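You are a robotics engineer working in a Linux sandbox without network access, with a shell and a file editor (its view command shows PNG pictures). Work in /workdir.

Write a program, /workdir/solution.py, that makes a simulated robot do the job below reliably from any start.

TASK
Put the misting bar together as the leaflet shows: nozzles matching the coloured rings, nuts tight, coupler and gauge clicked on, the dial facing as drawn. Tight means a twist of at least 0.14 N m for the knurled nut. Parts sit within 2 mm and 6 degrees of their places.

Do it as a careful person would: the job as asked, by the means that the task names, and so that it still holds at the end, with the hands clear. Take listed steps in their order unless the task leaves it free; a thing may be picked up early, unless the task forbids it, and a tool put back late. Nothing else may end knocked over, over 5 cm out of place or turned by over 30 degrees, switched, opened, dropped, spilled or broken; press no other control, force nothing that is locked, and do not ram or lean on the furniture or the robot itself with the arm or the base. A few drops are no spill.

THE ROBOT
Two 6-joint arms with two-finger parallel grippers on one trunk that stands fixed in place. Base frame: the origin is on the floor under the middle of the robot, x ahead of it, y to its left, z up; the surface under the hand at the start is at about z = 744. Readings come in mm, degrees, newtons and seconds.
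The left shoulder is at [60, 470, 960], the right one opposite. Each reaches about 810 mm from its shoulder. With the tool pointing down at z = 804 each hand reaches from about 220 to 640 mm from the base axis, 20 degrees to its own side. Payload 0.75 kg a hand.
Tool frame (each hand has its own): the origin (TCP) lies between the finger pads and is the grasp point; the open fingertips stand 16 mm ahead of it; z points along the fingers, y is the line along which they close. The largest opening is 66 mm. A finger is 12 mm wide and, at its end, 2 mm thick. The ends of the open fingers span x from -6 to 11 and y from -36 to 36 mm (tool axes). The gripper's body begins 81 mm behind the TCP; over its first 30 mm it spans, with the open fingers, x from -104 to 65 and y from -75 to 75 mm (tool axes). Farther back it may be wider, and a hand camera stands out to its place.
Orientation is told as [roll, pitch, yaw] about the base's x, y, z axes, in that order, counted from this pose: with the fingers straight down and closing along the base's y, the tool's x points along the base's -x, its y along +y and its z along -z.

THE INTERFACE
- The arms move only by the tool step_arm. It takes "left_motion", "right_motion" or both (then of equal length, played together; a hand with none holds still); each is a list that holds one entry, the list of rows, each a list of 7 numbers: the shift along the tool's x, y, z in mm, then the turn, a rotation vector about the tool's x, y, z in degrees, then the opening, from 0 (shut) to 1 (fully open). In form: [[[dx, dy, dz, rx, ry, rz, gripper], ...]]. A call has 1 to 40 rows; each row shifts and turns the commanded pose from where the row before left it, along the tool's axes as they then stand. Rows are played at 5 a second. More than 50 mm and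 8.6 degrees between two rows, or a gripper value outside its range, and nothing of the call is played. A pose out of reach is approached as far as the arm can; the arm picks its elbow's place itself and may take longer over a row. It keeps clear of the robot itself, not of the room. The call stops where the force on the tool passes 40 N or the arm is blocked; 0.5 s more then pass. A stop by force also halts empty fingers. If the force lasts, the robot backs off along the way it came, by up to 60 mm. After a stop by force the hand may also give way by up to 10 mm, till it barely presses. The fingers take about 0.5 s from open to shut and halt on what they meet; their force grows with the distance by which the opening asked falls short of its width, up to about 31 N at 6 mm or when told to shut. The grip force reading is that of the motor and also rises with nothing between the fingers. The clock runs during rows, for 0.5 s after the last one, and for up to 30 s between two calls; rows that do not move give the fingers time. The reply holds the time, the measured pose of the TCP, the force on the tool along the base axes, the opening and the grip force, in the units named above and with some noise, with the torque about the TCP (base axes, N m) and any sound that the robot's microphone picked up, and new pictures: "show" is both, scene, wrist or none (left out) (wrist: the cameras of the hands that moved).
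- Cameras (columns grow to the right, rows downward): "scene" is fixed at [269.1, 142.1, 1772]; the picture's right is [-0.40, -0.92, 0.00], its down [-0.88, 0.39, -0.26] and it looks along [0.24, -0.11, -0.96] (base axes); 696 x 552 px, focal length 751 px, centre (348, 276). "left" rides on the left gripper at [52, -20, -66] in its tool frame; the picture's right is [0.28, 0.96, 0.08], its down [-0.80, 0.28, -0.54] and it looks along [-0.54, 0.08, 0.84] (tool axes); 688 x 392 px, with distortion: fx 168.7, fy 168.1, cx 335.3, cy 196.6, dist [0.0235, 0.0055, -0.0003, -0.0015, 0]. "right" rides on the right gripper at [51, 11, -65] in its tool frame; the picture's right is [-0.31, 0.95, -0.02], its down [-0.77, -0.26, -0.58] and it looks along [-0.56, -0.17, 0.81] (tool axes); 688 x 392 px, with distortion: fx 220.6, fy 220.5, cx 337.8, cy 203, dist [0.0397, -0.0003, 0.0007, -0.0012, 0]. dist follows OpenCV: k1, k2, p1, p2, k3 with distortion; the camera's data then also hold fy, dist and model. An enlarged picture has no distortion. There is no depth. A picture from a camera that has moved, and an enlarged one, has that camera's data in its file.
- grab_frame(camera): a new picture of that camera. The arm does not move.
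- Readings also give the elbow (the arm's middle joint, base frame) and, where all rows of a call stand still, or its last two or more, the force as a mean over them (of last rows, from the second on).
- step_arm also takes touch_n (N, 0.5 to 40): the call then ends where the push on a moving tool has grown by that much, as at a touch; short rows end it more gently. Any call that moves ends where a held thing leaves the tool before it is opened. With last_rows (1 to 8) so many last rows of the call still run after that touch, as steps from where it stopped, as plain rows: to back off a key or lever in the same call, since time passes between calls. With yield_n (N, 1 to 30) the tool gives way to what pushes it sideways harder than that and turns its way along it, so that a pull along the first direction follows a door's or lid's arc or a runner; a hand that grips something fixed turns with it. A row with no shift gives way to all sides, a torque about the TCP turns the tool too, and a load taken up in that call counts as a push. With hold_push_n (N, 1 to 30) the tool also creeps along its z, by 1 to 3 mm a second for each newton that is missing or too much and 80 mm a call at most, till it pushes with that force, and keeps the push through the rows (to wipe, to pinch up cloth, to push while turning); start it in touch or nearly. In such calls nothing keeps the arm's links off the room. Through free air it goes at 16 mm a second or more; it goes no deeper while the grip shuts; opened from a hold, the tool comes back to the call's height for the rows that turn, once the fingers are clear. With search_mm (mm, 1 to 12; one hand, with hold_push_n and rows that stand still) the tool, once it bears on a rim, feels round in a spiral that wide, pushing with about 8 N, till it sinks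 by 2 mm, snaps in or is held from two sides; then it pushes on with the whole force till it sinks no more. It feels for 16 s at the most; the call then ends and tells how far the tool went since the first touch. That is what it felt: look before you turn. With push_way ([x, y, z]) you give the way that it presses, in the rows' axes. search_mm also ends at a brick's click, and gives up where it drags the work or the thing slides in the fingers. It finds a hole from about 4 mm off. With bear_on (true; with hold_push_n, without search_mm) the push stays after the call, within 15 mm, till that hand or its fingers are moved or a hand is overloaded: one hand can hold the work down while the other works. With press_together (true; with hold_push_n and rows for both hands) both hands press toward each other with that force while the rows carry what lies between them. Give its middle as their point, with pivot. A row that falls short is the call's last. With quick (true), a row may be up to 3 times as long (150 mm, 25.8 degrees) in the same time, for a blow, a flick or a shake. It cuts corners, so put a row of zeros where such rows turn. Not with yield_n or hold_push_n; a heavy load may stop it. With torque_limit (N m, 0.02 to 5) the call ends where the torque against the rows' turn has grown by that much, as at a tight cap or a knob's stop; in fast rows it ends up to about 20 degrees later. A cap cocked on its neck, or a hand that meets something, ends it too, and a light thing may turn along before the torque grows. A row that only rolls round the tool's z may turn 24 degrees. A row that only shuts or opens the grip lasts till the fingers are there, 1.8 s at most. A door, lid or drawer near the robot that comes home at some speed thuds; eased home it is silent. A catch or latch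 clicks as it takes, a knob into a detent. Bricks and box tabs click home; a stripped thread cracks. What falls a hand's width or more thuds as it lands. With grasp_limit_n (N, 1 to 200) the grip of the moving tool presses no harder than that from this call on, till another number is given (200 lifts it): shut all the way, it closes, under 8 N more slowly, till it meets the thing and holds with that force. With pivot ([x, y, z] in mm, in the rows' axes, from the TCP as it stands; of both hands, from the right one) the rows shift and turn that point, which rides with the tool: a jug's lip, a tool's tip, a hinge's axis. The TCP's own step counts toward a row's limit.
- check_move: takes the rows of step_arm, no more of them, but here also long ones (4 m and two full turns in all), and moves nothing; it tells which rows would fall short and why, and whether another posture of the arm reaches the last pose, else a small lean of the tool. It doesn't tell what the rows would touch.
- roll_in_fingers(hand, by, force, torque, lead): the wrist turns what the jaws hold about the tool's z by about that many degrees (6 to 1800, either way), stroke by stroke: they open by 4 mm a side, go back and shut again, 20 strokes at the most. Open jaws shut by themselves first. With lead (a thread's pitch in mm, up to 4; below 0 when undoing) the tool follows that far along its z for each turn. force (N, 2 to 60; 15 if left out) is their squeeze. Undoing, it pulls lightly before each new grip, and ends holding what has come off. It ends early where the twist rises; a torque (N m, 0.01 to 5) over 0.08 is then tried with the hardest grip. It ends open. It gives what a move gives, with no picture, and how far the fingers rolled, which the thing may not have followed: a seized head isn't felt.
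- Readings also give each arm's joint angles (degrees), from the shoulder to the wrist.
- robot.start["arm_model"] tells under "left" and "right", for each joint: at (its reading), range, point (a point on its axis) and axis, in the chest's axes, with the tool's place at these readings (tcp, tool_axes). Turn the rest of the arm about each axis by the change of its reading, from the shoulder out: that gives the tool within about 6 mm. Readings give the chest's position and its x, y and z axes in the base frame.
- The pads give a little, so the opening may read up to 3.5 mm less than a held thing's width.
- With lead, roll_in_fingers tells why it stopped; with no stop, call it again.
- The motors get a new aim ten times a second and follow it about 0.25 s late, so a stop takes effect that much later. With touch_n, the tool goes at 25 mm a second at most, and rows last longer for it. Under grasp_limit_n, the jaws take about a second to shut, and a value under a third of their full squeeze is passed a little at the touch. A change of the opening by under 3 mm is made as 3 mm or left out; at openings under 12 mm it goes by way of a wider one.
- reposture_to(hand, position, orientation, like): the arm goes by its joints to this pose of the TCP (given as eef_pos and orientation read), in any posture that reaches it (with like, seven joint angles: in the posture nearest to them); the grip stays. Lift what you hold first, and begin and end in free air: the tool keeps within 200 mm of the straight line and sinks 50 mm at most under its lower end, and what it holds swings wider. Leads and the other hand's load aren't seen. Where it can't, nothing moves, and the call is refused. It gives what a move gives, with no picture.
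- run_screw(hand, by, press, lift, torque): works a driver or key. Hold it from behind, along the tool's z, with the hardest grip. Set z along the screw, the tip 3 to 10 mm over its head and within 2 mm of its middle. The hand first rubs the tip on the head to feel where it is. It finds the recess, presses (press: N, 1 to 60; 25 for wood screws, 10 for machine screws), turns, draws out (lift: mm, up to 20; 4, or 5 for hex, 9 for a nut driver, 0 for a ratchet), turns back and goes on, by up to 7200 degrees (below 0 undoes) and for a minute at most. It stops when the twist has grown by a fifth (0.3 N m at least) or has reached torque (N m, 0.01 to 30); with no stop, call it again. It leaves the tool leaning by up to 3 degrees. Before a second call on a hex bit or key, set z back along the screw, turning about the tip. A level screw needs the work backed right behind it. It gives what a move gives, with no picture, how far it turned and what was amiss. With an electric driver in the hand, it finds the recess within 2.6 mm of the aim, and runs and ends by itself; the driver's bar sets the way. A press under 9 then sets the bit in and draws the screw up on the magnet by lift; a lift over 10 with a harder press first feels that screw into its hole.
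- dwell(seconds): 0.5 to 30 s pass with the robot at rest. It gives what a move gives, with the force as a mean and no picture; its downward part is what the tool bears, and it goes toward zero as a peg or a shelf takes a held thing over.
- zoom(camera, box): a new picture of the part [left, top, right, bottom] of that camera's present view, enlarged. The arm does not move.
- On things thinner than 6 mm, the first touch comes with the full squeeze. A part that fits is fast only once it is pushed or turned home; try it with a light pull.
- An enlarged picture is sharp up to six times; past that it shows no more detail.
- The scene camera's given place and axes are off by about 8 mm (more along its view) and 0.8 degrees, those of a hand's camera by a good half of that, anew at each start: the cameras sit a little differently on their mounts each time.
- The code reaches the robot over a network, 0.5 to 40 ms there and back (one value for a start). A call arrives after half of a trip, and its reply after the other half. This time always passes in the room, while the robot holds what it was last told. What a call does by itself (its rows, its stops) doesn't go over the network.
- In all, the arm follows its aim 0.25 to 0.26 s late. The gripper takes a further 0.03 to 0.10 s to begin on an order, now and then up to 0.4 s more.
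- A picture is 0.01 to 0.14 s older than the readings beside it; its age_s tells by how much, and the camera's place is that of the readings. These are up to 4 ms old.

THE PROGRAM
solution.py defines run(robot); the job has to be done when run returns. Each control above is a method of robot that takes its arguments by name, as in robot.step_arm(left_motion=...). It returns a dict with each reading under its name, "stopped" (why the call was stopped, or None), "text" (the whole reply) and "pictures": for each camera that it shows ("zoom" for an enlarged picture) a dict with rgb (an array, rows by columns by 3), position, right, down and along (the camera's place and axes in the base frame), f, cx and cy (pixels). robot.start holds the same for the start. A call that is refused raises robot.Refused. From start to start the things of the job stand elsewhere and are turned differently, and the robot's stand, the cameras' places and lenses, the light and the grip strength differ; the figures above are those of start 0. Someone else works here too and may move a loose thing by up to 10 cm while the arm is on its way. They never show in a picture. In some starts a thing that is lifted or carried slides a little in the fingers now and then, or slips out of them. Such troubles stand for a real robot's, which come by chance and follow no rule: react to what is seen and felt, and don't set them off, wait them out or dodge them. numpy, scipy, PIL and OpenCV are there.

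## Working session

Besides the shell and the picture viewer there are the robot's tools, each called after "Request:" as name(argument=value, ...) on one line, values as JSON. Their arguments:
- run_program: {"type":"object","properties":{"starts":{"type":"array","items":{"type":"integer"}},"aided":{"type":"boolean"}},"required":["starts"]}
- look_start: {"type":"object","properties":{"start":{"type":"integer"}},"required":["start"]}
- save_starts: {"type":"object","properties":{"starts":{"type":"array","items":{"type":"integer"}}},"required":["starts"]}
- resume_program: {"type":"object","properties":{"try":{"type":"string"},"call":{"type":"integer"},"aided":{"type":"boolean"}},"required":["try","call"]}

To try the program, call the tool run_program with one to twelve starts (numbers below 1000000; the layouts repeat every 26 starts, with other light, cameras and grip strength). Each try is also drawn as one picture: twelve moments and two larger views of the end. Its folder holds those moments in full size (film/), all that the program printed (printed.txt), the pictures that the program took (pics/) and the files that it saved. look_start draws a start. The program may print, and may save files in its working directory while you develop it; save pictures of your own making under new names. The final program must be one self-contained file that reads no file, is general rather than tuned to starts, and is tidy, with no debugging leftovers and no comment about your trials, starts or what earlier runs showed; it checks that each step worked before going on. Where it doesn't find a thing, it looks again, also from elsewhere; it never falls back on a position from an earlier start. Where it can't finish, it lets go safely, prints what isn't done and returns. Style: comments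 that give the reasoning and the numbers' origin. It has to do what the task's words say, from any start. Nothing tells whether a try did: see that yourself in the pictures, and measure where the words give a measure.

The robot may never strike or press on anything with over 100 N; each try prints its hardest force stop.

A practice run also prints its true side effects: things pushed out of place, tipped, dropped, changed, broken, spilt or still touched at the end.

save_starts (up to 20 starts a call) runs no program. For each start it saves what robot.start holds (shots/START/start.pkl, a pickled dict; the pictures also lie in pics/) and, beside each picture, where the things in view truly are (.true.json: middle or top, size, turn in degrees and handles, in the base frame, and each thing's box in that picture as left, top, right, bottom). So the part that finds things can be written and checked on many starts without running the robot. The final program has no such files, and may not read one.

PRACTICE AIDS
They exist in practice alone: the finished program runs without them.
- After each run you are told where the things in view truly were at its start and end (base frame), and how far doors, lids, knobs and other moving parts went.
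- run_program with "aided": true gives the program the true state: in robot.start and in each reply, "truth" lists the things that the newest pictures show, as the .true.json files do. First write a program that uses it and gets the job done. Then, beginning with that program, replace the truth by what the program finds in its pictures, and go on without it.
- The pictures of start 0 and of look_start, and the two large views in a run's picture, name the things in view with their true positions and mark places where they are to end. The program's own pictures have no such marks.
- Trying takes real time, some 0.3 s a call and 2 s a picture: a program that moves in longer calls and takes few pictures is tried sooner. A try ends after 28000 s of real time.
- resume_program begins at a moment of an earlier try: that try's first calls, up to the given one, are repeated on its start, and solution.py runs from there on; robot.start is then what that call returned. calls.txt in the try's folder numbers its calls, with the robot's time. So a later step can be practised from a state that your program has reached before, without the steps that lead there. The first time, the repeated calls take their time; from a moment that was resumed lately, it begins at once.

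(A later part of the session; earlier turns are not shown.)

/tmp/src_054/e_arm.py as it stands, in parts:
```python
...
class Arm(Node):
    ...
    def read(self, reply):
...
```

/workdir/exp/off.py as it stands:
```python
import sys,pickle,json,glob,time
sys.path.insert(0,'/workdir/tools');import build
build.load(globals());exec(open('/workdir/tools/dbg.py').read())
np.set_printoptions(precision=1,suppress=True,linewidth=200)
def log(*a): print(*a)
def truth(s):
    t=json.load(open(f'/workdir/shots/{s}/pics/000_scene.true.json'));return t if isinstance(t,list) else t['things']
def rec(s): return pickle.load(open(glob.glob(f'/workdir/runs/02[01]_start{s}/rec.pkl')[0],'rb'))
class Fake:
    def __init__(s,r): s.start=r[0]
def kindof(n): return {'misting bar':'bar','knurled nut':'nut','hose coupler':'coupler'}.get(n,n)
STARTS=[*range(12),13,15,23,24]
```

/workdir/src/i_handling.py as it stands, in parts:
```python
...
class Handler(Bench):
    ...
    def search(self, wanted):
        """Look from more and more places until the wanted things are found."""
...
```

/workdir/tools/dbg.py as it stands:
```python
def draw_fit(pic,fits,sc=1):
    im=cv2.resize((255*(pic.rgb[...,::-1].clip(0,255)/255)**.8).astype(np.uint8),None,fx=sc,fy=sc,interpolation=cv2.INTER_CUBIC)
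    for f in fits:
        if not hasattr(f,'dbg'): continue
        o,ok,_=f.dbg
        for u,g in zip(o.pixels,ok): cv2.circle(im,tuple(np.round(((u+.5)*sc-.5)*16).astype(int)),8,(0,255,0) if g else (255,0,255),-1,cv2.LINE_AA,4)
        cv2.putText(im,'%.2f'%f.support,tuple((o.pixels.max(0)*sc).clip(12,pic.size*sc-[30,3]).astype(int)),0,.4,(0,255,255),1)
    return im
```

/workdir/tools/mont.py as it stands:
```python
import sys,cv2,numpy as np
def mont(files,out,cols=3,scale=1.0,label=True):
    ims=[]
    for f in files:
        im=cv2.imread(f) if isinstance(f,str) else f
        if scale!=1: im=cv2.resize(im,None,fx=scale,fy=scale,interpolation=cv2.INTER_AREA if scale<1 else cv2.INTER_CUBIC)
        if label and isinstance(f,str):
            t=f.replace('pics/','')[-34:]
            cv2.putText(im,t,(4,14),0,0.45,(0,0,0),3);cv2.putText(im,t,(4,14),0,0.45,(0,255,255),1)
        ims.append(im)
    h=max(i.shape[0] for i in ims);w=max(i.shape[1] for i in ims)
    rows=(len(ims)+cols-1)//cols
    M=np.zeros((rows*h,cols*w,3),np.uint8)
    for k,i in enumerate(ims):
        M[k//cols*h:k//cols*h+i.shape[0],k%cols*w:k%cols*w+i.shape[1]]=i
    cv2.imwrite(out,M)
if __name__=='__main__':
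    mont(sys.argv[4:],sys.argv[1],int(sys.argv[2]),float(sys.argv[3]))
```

View /workdir/v/a.png

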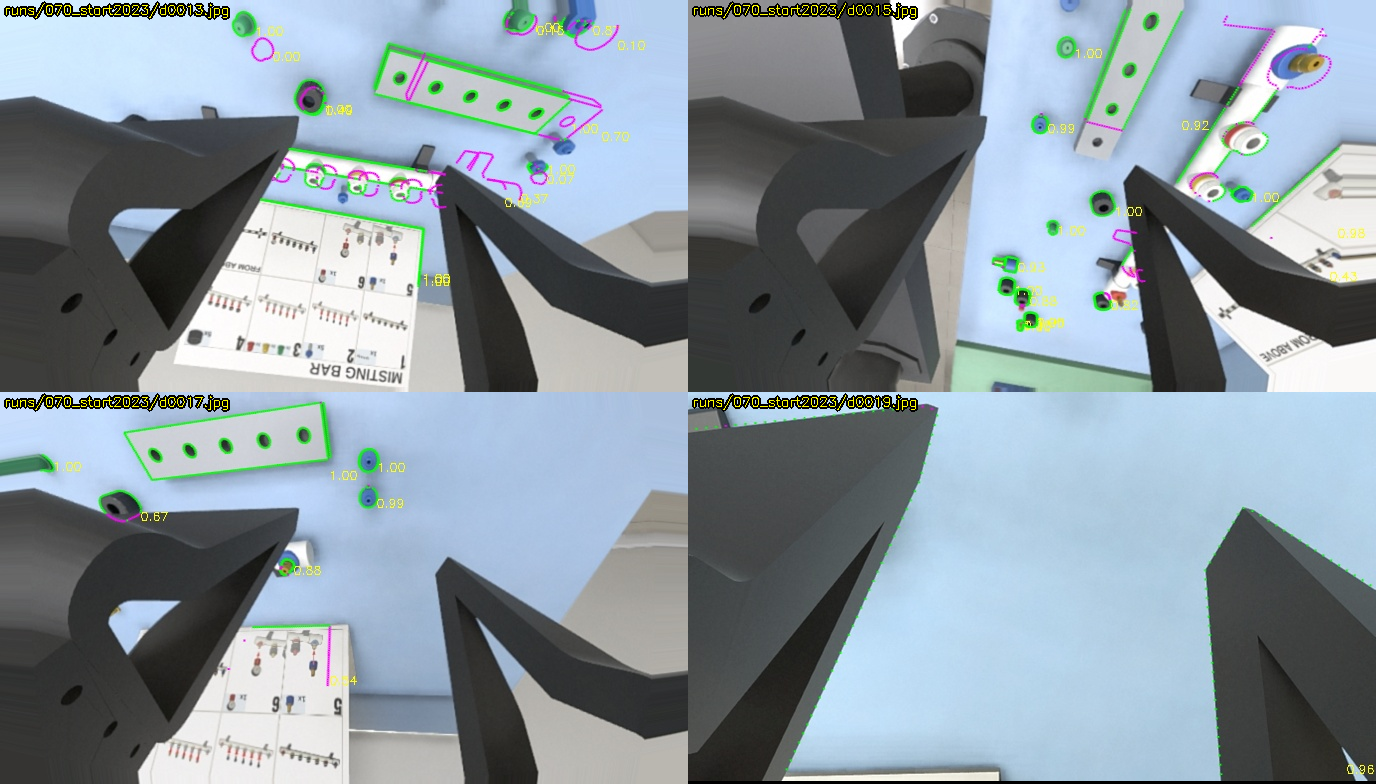

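```bash
cd /workdir && ls runs/070_start2023/pics | head -24 | tr '\n' ' '; cat runs/070_start2023/pics/000_scene.json; echo; cat exp/t_det.py; rm -f v/a.png; python3 tools/mont.py v/a.png 2 1 $(ls runs/070_start2023/pics/*scene.png | head -2); cat src/c_belief.py
```

```text
000_left.json 000_left.png 000_right.json 000_right.png 000_scene.json 000_scene.png 006_scene.json 006_scene.png 007_zoom.json 007_zoom.png 008_zoom.json 008_zoom.png 009_zoom.json 009_zoom.png 011_zoom.json 011_zoom.png 012_zoom.json 012_zoom.png 013_zoom.json 013_zoom.png 017_left.json 017_left.png 020_left.json 020_left.png {"position": [161.2, -773.5, 1396.8], "right": [0.904, -0.4275, 0.0], "down": [-0.2867, -0.6064, -0.7417], "along": [0.317, 0.6705, -0.6707], "f": 758.3, "cx": 348.0, "cy": 276.0, "age_s": 0.029}
exec(open('/workdir/exp/off.py').read())
FITS=[];V='-v' in sys.argv
def note_fit(p,f,tag=''): FITS.append((f,tag))
def show(s,i,p,t0):
    if V:
        print(i,p.camera.name,'%.1fs'%(time.time()-t0),' '.join('%s%s%.2f/%d'%('+'*bool(t),f.thing.kind[:3],f.support,f.length) for f,t in FITS if f.length>5))
        cv2.imwrite(f'/workdir/v/d{i:02d}.png',draw_fit(p,[f for f,t in FITS]))
    FITS.clear()
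def score(b,s):
    T=[t for t in truth(s)];out=[];used=set();E=[]
    for t in T:
        c=[(norm(apply(x.pose(),(0,0,23 if x.kind=='coupler' else 0))[:2]-t['centre'][:2]),i) for i,x in enumerate(b.things) if x.parent and x.kind==kindof(t['name'])]
        if not c or min(c)[0]>20: out.append('MISS %s %s'%(t['name'],t['centre'][:2]))
        elif 'coupler' not in t['name']: E.append((complex(*b.things[min(c)[1]].pose()[:2,3]),complex(*t['centre'][:2])))
    for x in b.parts:
        if x.parent:
            tip=np.degrees(np.arctan2(x.pose()[2,1],x.pose()[2,2]))
            if abs(wrap(tip-RESTS[x.kind][0]))>8: out.append('TIP %s %d %s'%(x.kind,tip,x.pose()[:2,3]))
    E=np.array(E+[(0,0)]*(not E));A=np.c_[E[:,1],np.ones(len(E))];w=np.linalg.lstsq(A,E[:,0])[0]
    return 'err %.1f rel %.1f sc %.3f'%(abs(E[:,0]-E[:,1]).max(),abs(A@w-E[:,0]).max(),abs(w[0])),[t.kind for t in b.missing()],out
for s in [int(a) for a in sys.argv[1:] if a!='-v'] or STARTS:
    r=rec(s);b=Bench(Fake(r));T0=time.time();last=r[0];pics=[]
    for i,(n,k,rep) in enumerate(r[1:]):
        if 'left_eef_pos' in rep: last=rep
        if n in('zoom','grab_frame'): pics.append((i,n,k['camera'],rep['pictures']['zoom' if n=='zoom' else k['camera']],last))
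    for j in [0,1,2,3,4,6,7,9,8,5,11,12,14,13,10]:
        i,n,c,d,last=pics[j];t0=time.time()
        for h in b.hands: h.read(last)
        h=b.hands[c=='right'];p=Picture(d,b.scene if c=='scene' else h.camera)
        if c=='scene': b.discover(p,False)
        elif n=='zoom': b.measure(p,h.fingers)
        else: b.review(p,False)
        show(s,j,p,t0)
        if j==4: print(s,'scene',*score(b,s))
    print(s,'%.0fs'%(time.time()-T0),*score(b,s),'dz %.1f sd %.1f'%(b.level()-truth(s)[0]['foot_top_z'][0],b.belief.cov[b.table.slot[2],b.table.slot[2]]**.5),flush=True)
# ----------------------------------------------------------------------------------------------
# Belief. The arms read several degrees wrong and the cameras sit some millimetres off, so one
# Kalman filter holds these errors together with the places of all things. A picture that shows
# two things then fixes one against the other, however poorly the camera itself is known.
# ----------------------------------------------------------------------------------------------


class Belief:
    """Mean and covariance of all uncertain quantities."""

    def __init__(self):
        self.mean = np.zeros(0)
        self.cov = np.zeros((0, 0))

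    def add(self, spread):
        slot = np.arange(len(spread)) + len(self.mean)
        self.mean = np.pad(self.mean, (0, len(spread)))
        self.cov = np.pad(self.cov, (0, len(spread)))
        self.blur(slot, spread)
        return slot

    def blur(self, slot, spread):
        self.cov[slot, slot] += np.square(spread)

    def fade(self, slot, spread, keep=0.0):
        """Forget all but the share keep of what is known about these quantities."""
        self.mean[slot] *= keep
        self.cov[slot] *= keep
        self.cov[:, slot] *= keep
        self.blur(slot, np.multiply(spread, np.sqrt(1 - keep ** 2)))

    def tie(self, slot, rates):
        """Let these quantities also vary with the others, at the given rates."""
        self.cov[slot] += rates @ self.cov
        self.cov[:, slot] += self.cov @ rates.T


class Node:
    """A frame that rides on a parent frame, with six uncertain offsets from its nominal place."""

    def __init__(self, belief, parent, place, spread):
        self.belief, self.parent, self.place = belief, parent, place
        self.slot = belief.add(spread)

    def parent_pose(self):
        return self.parent.pose() if self.parent else np.eye(4)

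    def local(self):
        return nudged(self.place, self.belief.mean[self.slot])

    def pose(self):
        return self.parent_pose() @ self.local()

    def attach(self, parent, place, spread):
        self.parent, self.place = parent, place
        self.belief.fade(self.slot, spread)

    def blur(self, spread, pivot=None):
        """Allow for a shift, and for a turn about the frame's origin or a point of its parent."""
        rates = np.diag(np.array(spread, float))
        if pivot is not None:
            rates[:3, 3:] = np.cross(rates[3:, 3:] * RAD, self.local()[:3, 3] - pivot).T
        self.belief.cov[np.ix_(self.slot, self.slot)] += rates @ rates.T

    def jacobian(self):
        """How the frame moves with each quantity: speed at the base origin, then turn rate."""
        rates = self.parent.jacobian() if self.parent else np.zeros((6, len(self.belief.mean)))
        outer = self.parent_pose()
        axes, origin = outer[:3, :3], apply(outer, self.local()[:3, 3])
        rates[:3, self.slot[:3]] += axes
        rates[:, self.slot[3:]] += np.r_[np.cross(origin, axes.T).T, axes] * RAD
        return rates


class Thing(Node):
    """A thing rides on the table, a hand or the bar; it has no parent while its place is unknown."""

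    def __init__(self, belief, kind, parent=None, spread=(0,) * 6):
        super().__init__(belief, parent, np.eye(4), spread)
        self.kind = kind

    @property
    def known(self):
        return self.parent.known if isinstance(self.parent, Thing) else self.parent is not None

    @property
    def pieces(self):
        return fingers_shape(self.parent.width) if self.kind == "fingers" else SHAPES[self.kind]

    def corners(self):
        return apply(self.pose(), np.concatenate([piece.corners for piece in self.pieces]))
```

View /workdir/v/a.png

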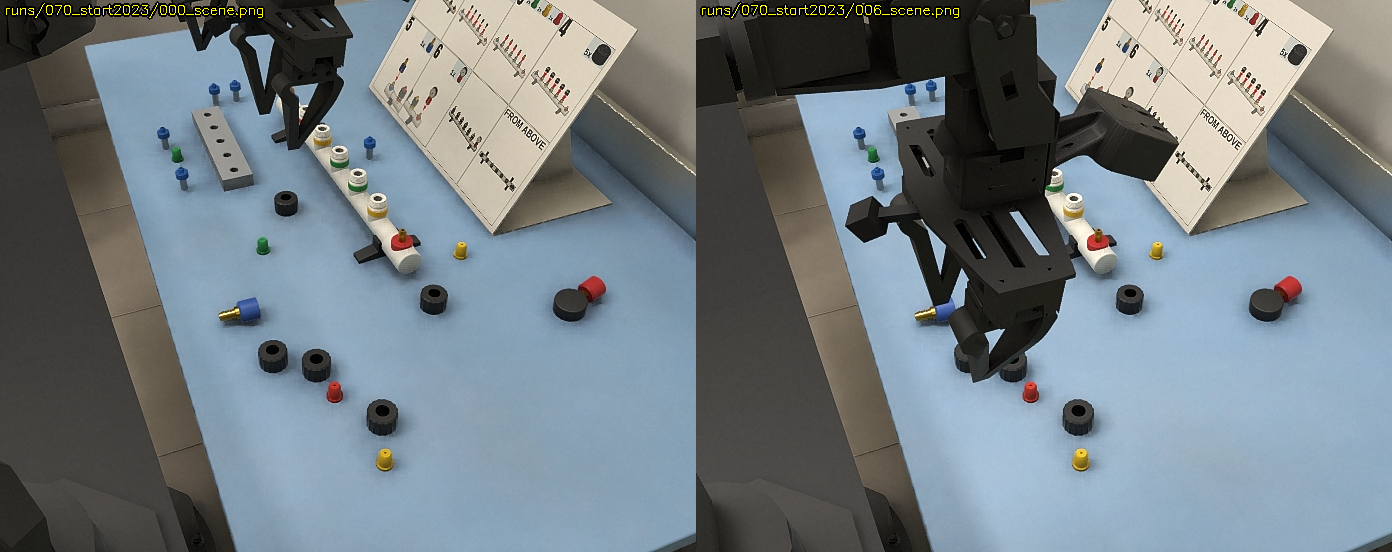

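```bash
cd /workdir && cat > /tmp/q.py <<'E'
import re,glob
for f in sorted(glob.glob('runs/0[5-7]*/log.txt')):
    t=open(f).read();out=[]
    for l in t.splitlines():
        for m in re.finditer(r'\+(\w+?)([01]\.\d+)/\d+ \1([01]\.\d+)/',l):
            if float(m[3])<0.56: out.append(l.split()[0]+':'+l.split()[2][0]+':'+m[0])
    b=re.search(r'^(\d+) see (\w+) .*?\+bar([01]\.\d+/\d+)',t,re.M)
    if out or (b and (float(b[3][:4])<0.8 or b[2]!='scene')): print(f[5:-8],b and b.groups(),len(out),out[:3])
E
python3 /tmp/q.py; cat exp/off.py; cat exp/t_leaf.py | head -30; ls shots | wc -l; cat src/e_arm.py
```

```text
069_start2010 None 1 ['13:l:+nut1.00/148 nut0.04/']
069_start2019 None 4 ['13:l:+bar0.85/1060 bar0.35/', '13:l:+gau0.85/315 gau0.51/', '13:l:+str0.94/72 str0.03/']
070_start2023 None 6 ['13:l:+bar0.69/801 bar0.37/', '13:l:+str0.87/45 str0.10/', '13:l:+str1.00/50 str0.07/']
import sys,pickle,json,glob,time
sys.path.insert(0,'/workdir/tools');import build
build.load(globals());exec(open('/workdir/tools/dbg.py').read())
np.set_printoptions(precision=1,suppress=True,linewidth=200)
def log(*a): print(*a)
def truth(s):
    t=json.load(open(f'/workdir/shots/{s}/pics/000_scene.true.json'));return t if isinstance(t,list) else t['things']
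def rec(s): return pickle.load(open(glob.glob(f'/workdir/runs/02[01]_start{s}/rec.pkl')[0],'rb'))
class Fake:
    def __init__(s,r): s.start=r[0]
def kindof(n): return {'misting bar':'bar','knurled nut':'nut','hose coupler':'coupler'}.get(n,n)
STARTS=[*range(12),13,15,23,24]
exec(open('/workdir/exp/off.py').read())
from scipy.optimize import least_squares
def cal(s):
    r=rec(s);rig=Rig(Fake(r));T=truth(s);table=Node(rig.belief,None,shift(z=T[0]['foot_top_z'][0]),(0,0,.3,0,0,0))
    th=[Thing(kindof(t['name']),table,shift(*t['centre'][:2])@spin('z',t['yaw']),(.4,.4,0,0,0,.4)) for t in T if 'coupler' not in t['name']]
    p=Picture(r[3][2]['pictures']['scene'],rig.scene)
    for t in th:
        f=Fit(p,t,th)
        if f.support>.6:f.accept()
    return p,table.pose()[2,3]
p,z=cal(3);px=np.array([(207,163),(286,207),(345,88),(250,74)])/.62
def model(v): return apply(shift(v[0],v[1],z)@spin('z',v[2])@spin('y',v[5]),[(0,v[3]/2,0),(0,-v[3]/2,0),(0,-v[3]/2,v[4]),(0,v[3]/2,v[4])])
r=least_squares(lambda v:(p.project(model(v))-px).ravel(),[680,100,0,400,280,25]);print(r.x,r.fun)
print(p.on_level(np.array([(108,173),(125,172),(128,199),(107,200)])/.62,z+20))
ims=[]
for s,lev in((5,20),(1,89),(5,89),(8,0)):
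    p,z=cal(s)
    if lev==89: lev=833-z
    X,Y=np.mgrid[850:0:-2,700:-700:-2];im=sample(p.rgb,p.project(np.stack([X,Y,0*X+z+lev],-1)))[...,::-1].astype(np.uint8).copy()
    for x in range(0,851,100): cv2.line(im,(0,(850-x)//2),(700,(850-x)//2),(0,255,255));cv2.putText(im,str(x),(0,(850-x)//2),0,.4,(0,255,255))
    for y in range(-600,601,200): cv2.line(im,((700-y)//2,0),((700-y)//2,425),(0,255,255))
    ims.append(im)
cv2.imwrite('/workdir/v/a.png',np.vstack([np.hstack(ims[:2]),np.hstack(ims[2:])]))
98
# ----------------------------------------------------------------------------------------------
# Arms. Link sizes and joint ranges are those of robot.start["arm_model"]. Joints, from the trunk
# out: waist, shoulder, elbow, forearm roll, wrist, tool roll.
# ----------------------------------------------------------------------------------------------

UPPER_ARM = np.array([59.55, 0, 300])
FOREARM, HAND = 300.0, 199.8
ELBOW_STRAIGHT = np.arctan2(UPPER_ARM[0], UPPER_ARM[2]) / RAD
DOWN = spin("y", 180)  # the tool at orientation [0, 0, 0]
OPEN = 66.0
PAD = np.array([3, 0, 10.7])  # middle of the largest circle in a fingertip's face


def links(joints):
    """Frames of the six joints and of the tool, from the shoulder."""
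    q = np.moveaxis(np.asarray(joints, float), -1, 0)
    steps = [spin("z", q[0]), spin("y", q[1]), shift(*UPPER_ARM) @ spin("y", q[2] - 90),
             shift(FOREARM) @ spin("x", q[3]), spin("y", q[4]), spin("x", q[5]),
             shift(HAND) @ spin("y", 90)]
    return list(itertools.accumulate(steps, np.matmul))


def solve(poses):
    """Joints for tool poses given from the shoulder, with the elbow up and the wrist bent down.
    Beyond reach the arm comes out almost straight."""
    wrist = poses[..., :3, 3] - HAND * poses[..., :3, 2]
    upper = norm(UPPER_ARM)
    span = np.clip(norm(wrist, axis=-1), 50, upper + FOREARM - 3)
    lift = np.arccos(np.clip((upper ** 2 + span ** 2 - FOREARM ** 2) / (2 * upper * span), -1, 1))
    bend = np.arccos(np.clip((span ** 2 - upper ** 2 - FOREARM ** 2) / (2 * upper * FOREARM), -1, 1))
    waist = heading(wrist)
    shoulder = (np.arctan2(norm(wrist[..., :2], axis=-1), wrist[..., 2]) - lift) / RAD - ELBOW_STRAIGHT
    elbow = bend / RAD + ELBOW_STRAIGHT
    rest = spin("y", 90 - shoulder - elbow) @ spin("z", -waist) @ poses @ spin("y", -90)
    return np.stack([waist, shoulder, elbow, np.arctan2(rest[..., 1, 0], -rest[..., 2, 0]) / RAD,
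                     np.arccos(np.clip(rest[..., 0, 0], -1, 1)) / RAD,
                     np.arctan2(rest[..., 0, 1], rest[..., 0, 2]) / RAD], -1)


def joint_axes(frames):
    """Direction of each joint's axis, and a point on it."""
    return (np.array([f[:3, k] for f, k in zip(frames, (2, 1, 1, 0, 1, 0))]),
            np.array([f[:3, 3] for f in frames[:6]]))


def gravity_torques(joints):
    """Rough load on each joint in N m, from guessed link masses; only its trend matters."""
    frames = links(joints)
    axes, points = joint_axes(frames)
    masses = [(1, 0.8, UPPER_ARM / 2), (2, 0.7, (150, 0, 0)), (4, 0.3, (60, 0, 0)), (5, 0.5, (100, 0, 20))]
    torques = np.zeros(6)
    for link, kg, centre in masses:
        levers = apply(frames[link], centre) - points[:link + 1]
        torques[:link + 1] += (np.cross(levers, -9.8e-3 * kg * UP) * axes[:link + 1]).sum(1)
    return torques


class Arm(Node):
    """One arm. As a node it is the tool's true pose; `joints` is what the motors read."""

    # What the joint offsets leave unexplained of the tool's pose; it changes with the posture.
    SLACK = (0.5, 0.5, 0.5, 0.15, 0.15, 0.15)

    def __init__(self, belief, side, start):
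        self.side = side
        shoulder = np.add(start["chest position"], start["arm_model"][side]["point"][1])
        self.base = shift(*shoulder.round())
        super().__init__(belief, Node(belief, None, self.base, (4, 4, 4, 0.3, 0.3, 0)), None, self.SLACK)
        self.offsets = belief.add((1.2, 0.9, 0.9, 2.8, 1.8, 3))
        self.sag = belief.add((0, 0.1, 0.15, 1, 1, 0))  # degrees per N m
        self.fingers = Thing(belief, "fingers", self, (0.2, 0.1, 0.2, 0.1, 0.1, 0.1))
        self.body = Thing(belief, "gripper", self)
        self.joints = None
        self.read(start)
        # The task gives a hand camera's errors as a good half of 8 mm and 0.8 degrees.
        self.camera = Camera(self.belief, side, self, start, self.reading, (4.5, 4.5, 4.5, 0.5, 0.5, 0.5))

    def read(self, reply):
        def value(name):
            return np.array(reply[f"{self.side}_{name}"], float)

        roll, pitch, yaw = value("orientation")
        self.reading = shift(*value("eef_pos")) @ spin("z", yaw) @ spin("y", pitch) @ spin("x", roll) @ DOWN
        before, self.joints = self.joints, solve(inverse(self.base) @ self.reading)
        self.load = gravity_torques(self.joints)
        if before is not None:
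            self.belief.fade(self.slot, self.SLACK, np.exp(-norm(self.joints - before) / 60))
        self.angles = value("joint angles")
        self.width, self.force, self.torque = float(value("gripper_width")), value("wrist_force"), value("torque")

    def errors(self, load):
        return self.belief.mean[self.offsets] + self.belief.mean[self.sag] * load

    def local(self):
        return nudged(links(self.joints + self.errors(self.load))[-1], self.belief.mean[self.slot])

    def jacobian(self):
        rates = super().jacobian()
        axes, points = joint_axes(self.parent.pose() @ links(self.joints + self.errors(self.load)))
        per_joint = np.r_[np.cross(points, axes).T, axes.T] * RAD
        rates[:, self.offsets] += per_joint
        rates[:, self.sag] += per_joint * self.load
        return rates

    def reading_for(self, pose):
        """The reading at which the tool truly has this pose."""
        joints = solve(nudged(inverse(self.parent.pose()) @ pose, -self.belief.mean[self.slot]))
        return self.base @ links(joints - self.errors(gravity_torques(joints - self.belief.mean[self.offsets])))[-1]


class Camera(Node):
    def __init__(self, belief, name, parent, start, carrier, spread):
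        data = start["pictures"][name]
        axes = Rotation.from_matrix(np.array([data["right"], data["down"], data["along"]]).T).as_matrix()
        super().__init__(belief, parent, inverse(carrier) @ frame(axes, data["position"]), spread)
        self.name, self.lens = name, data
```

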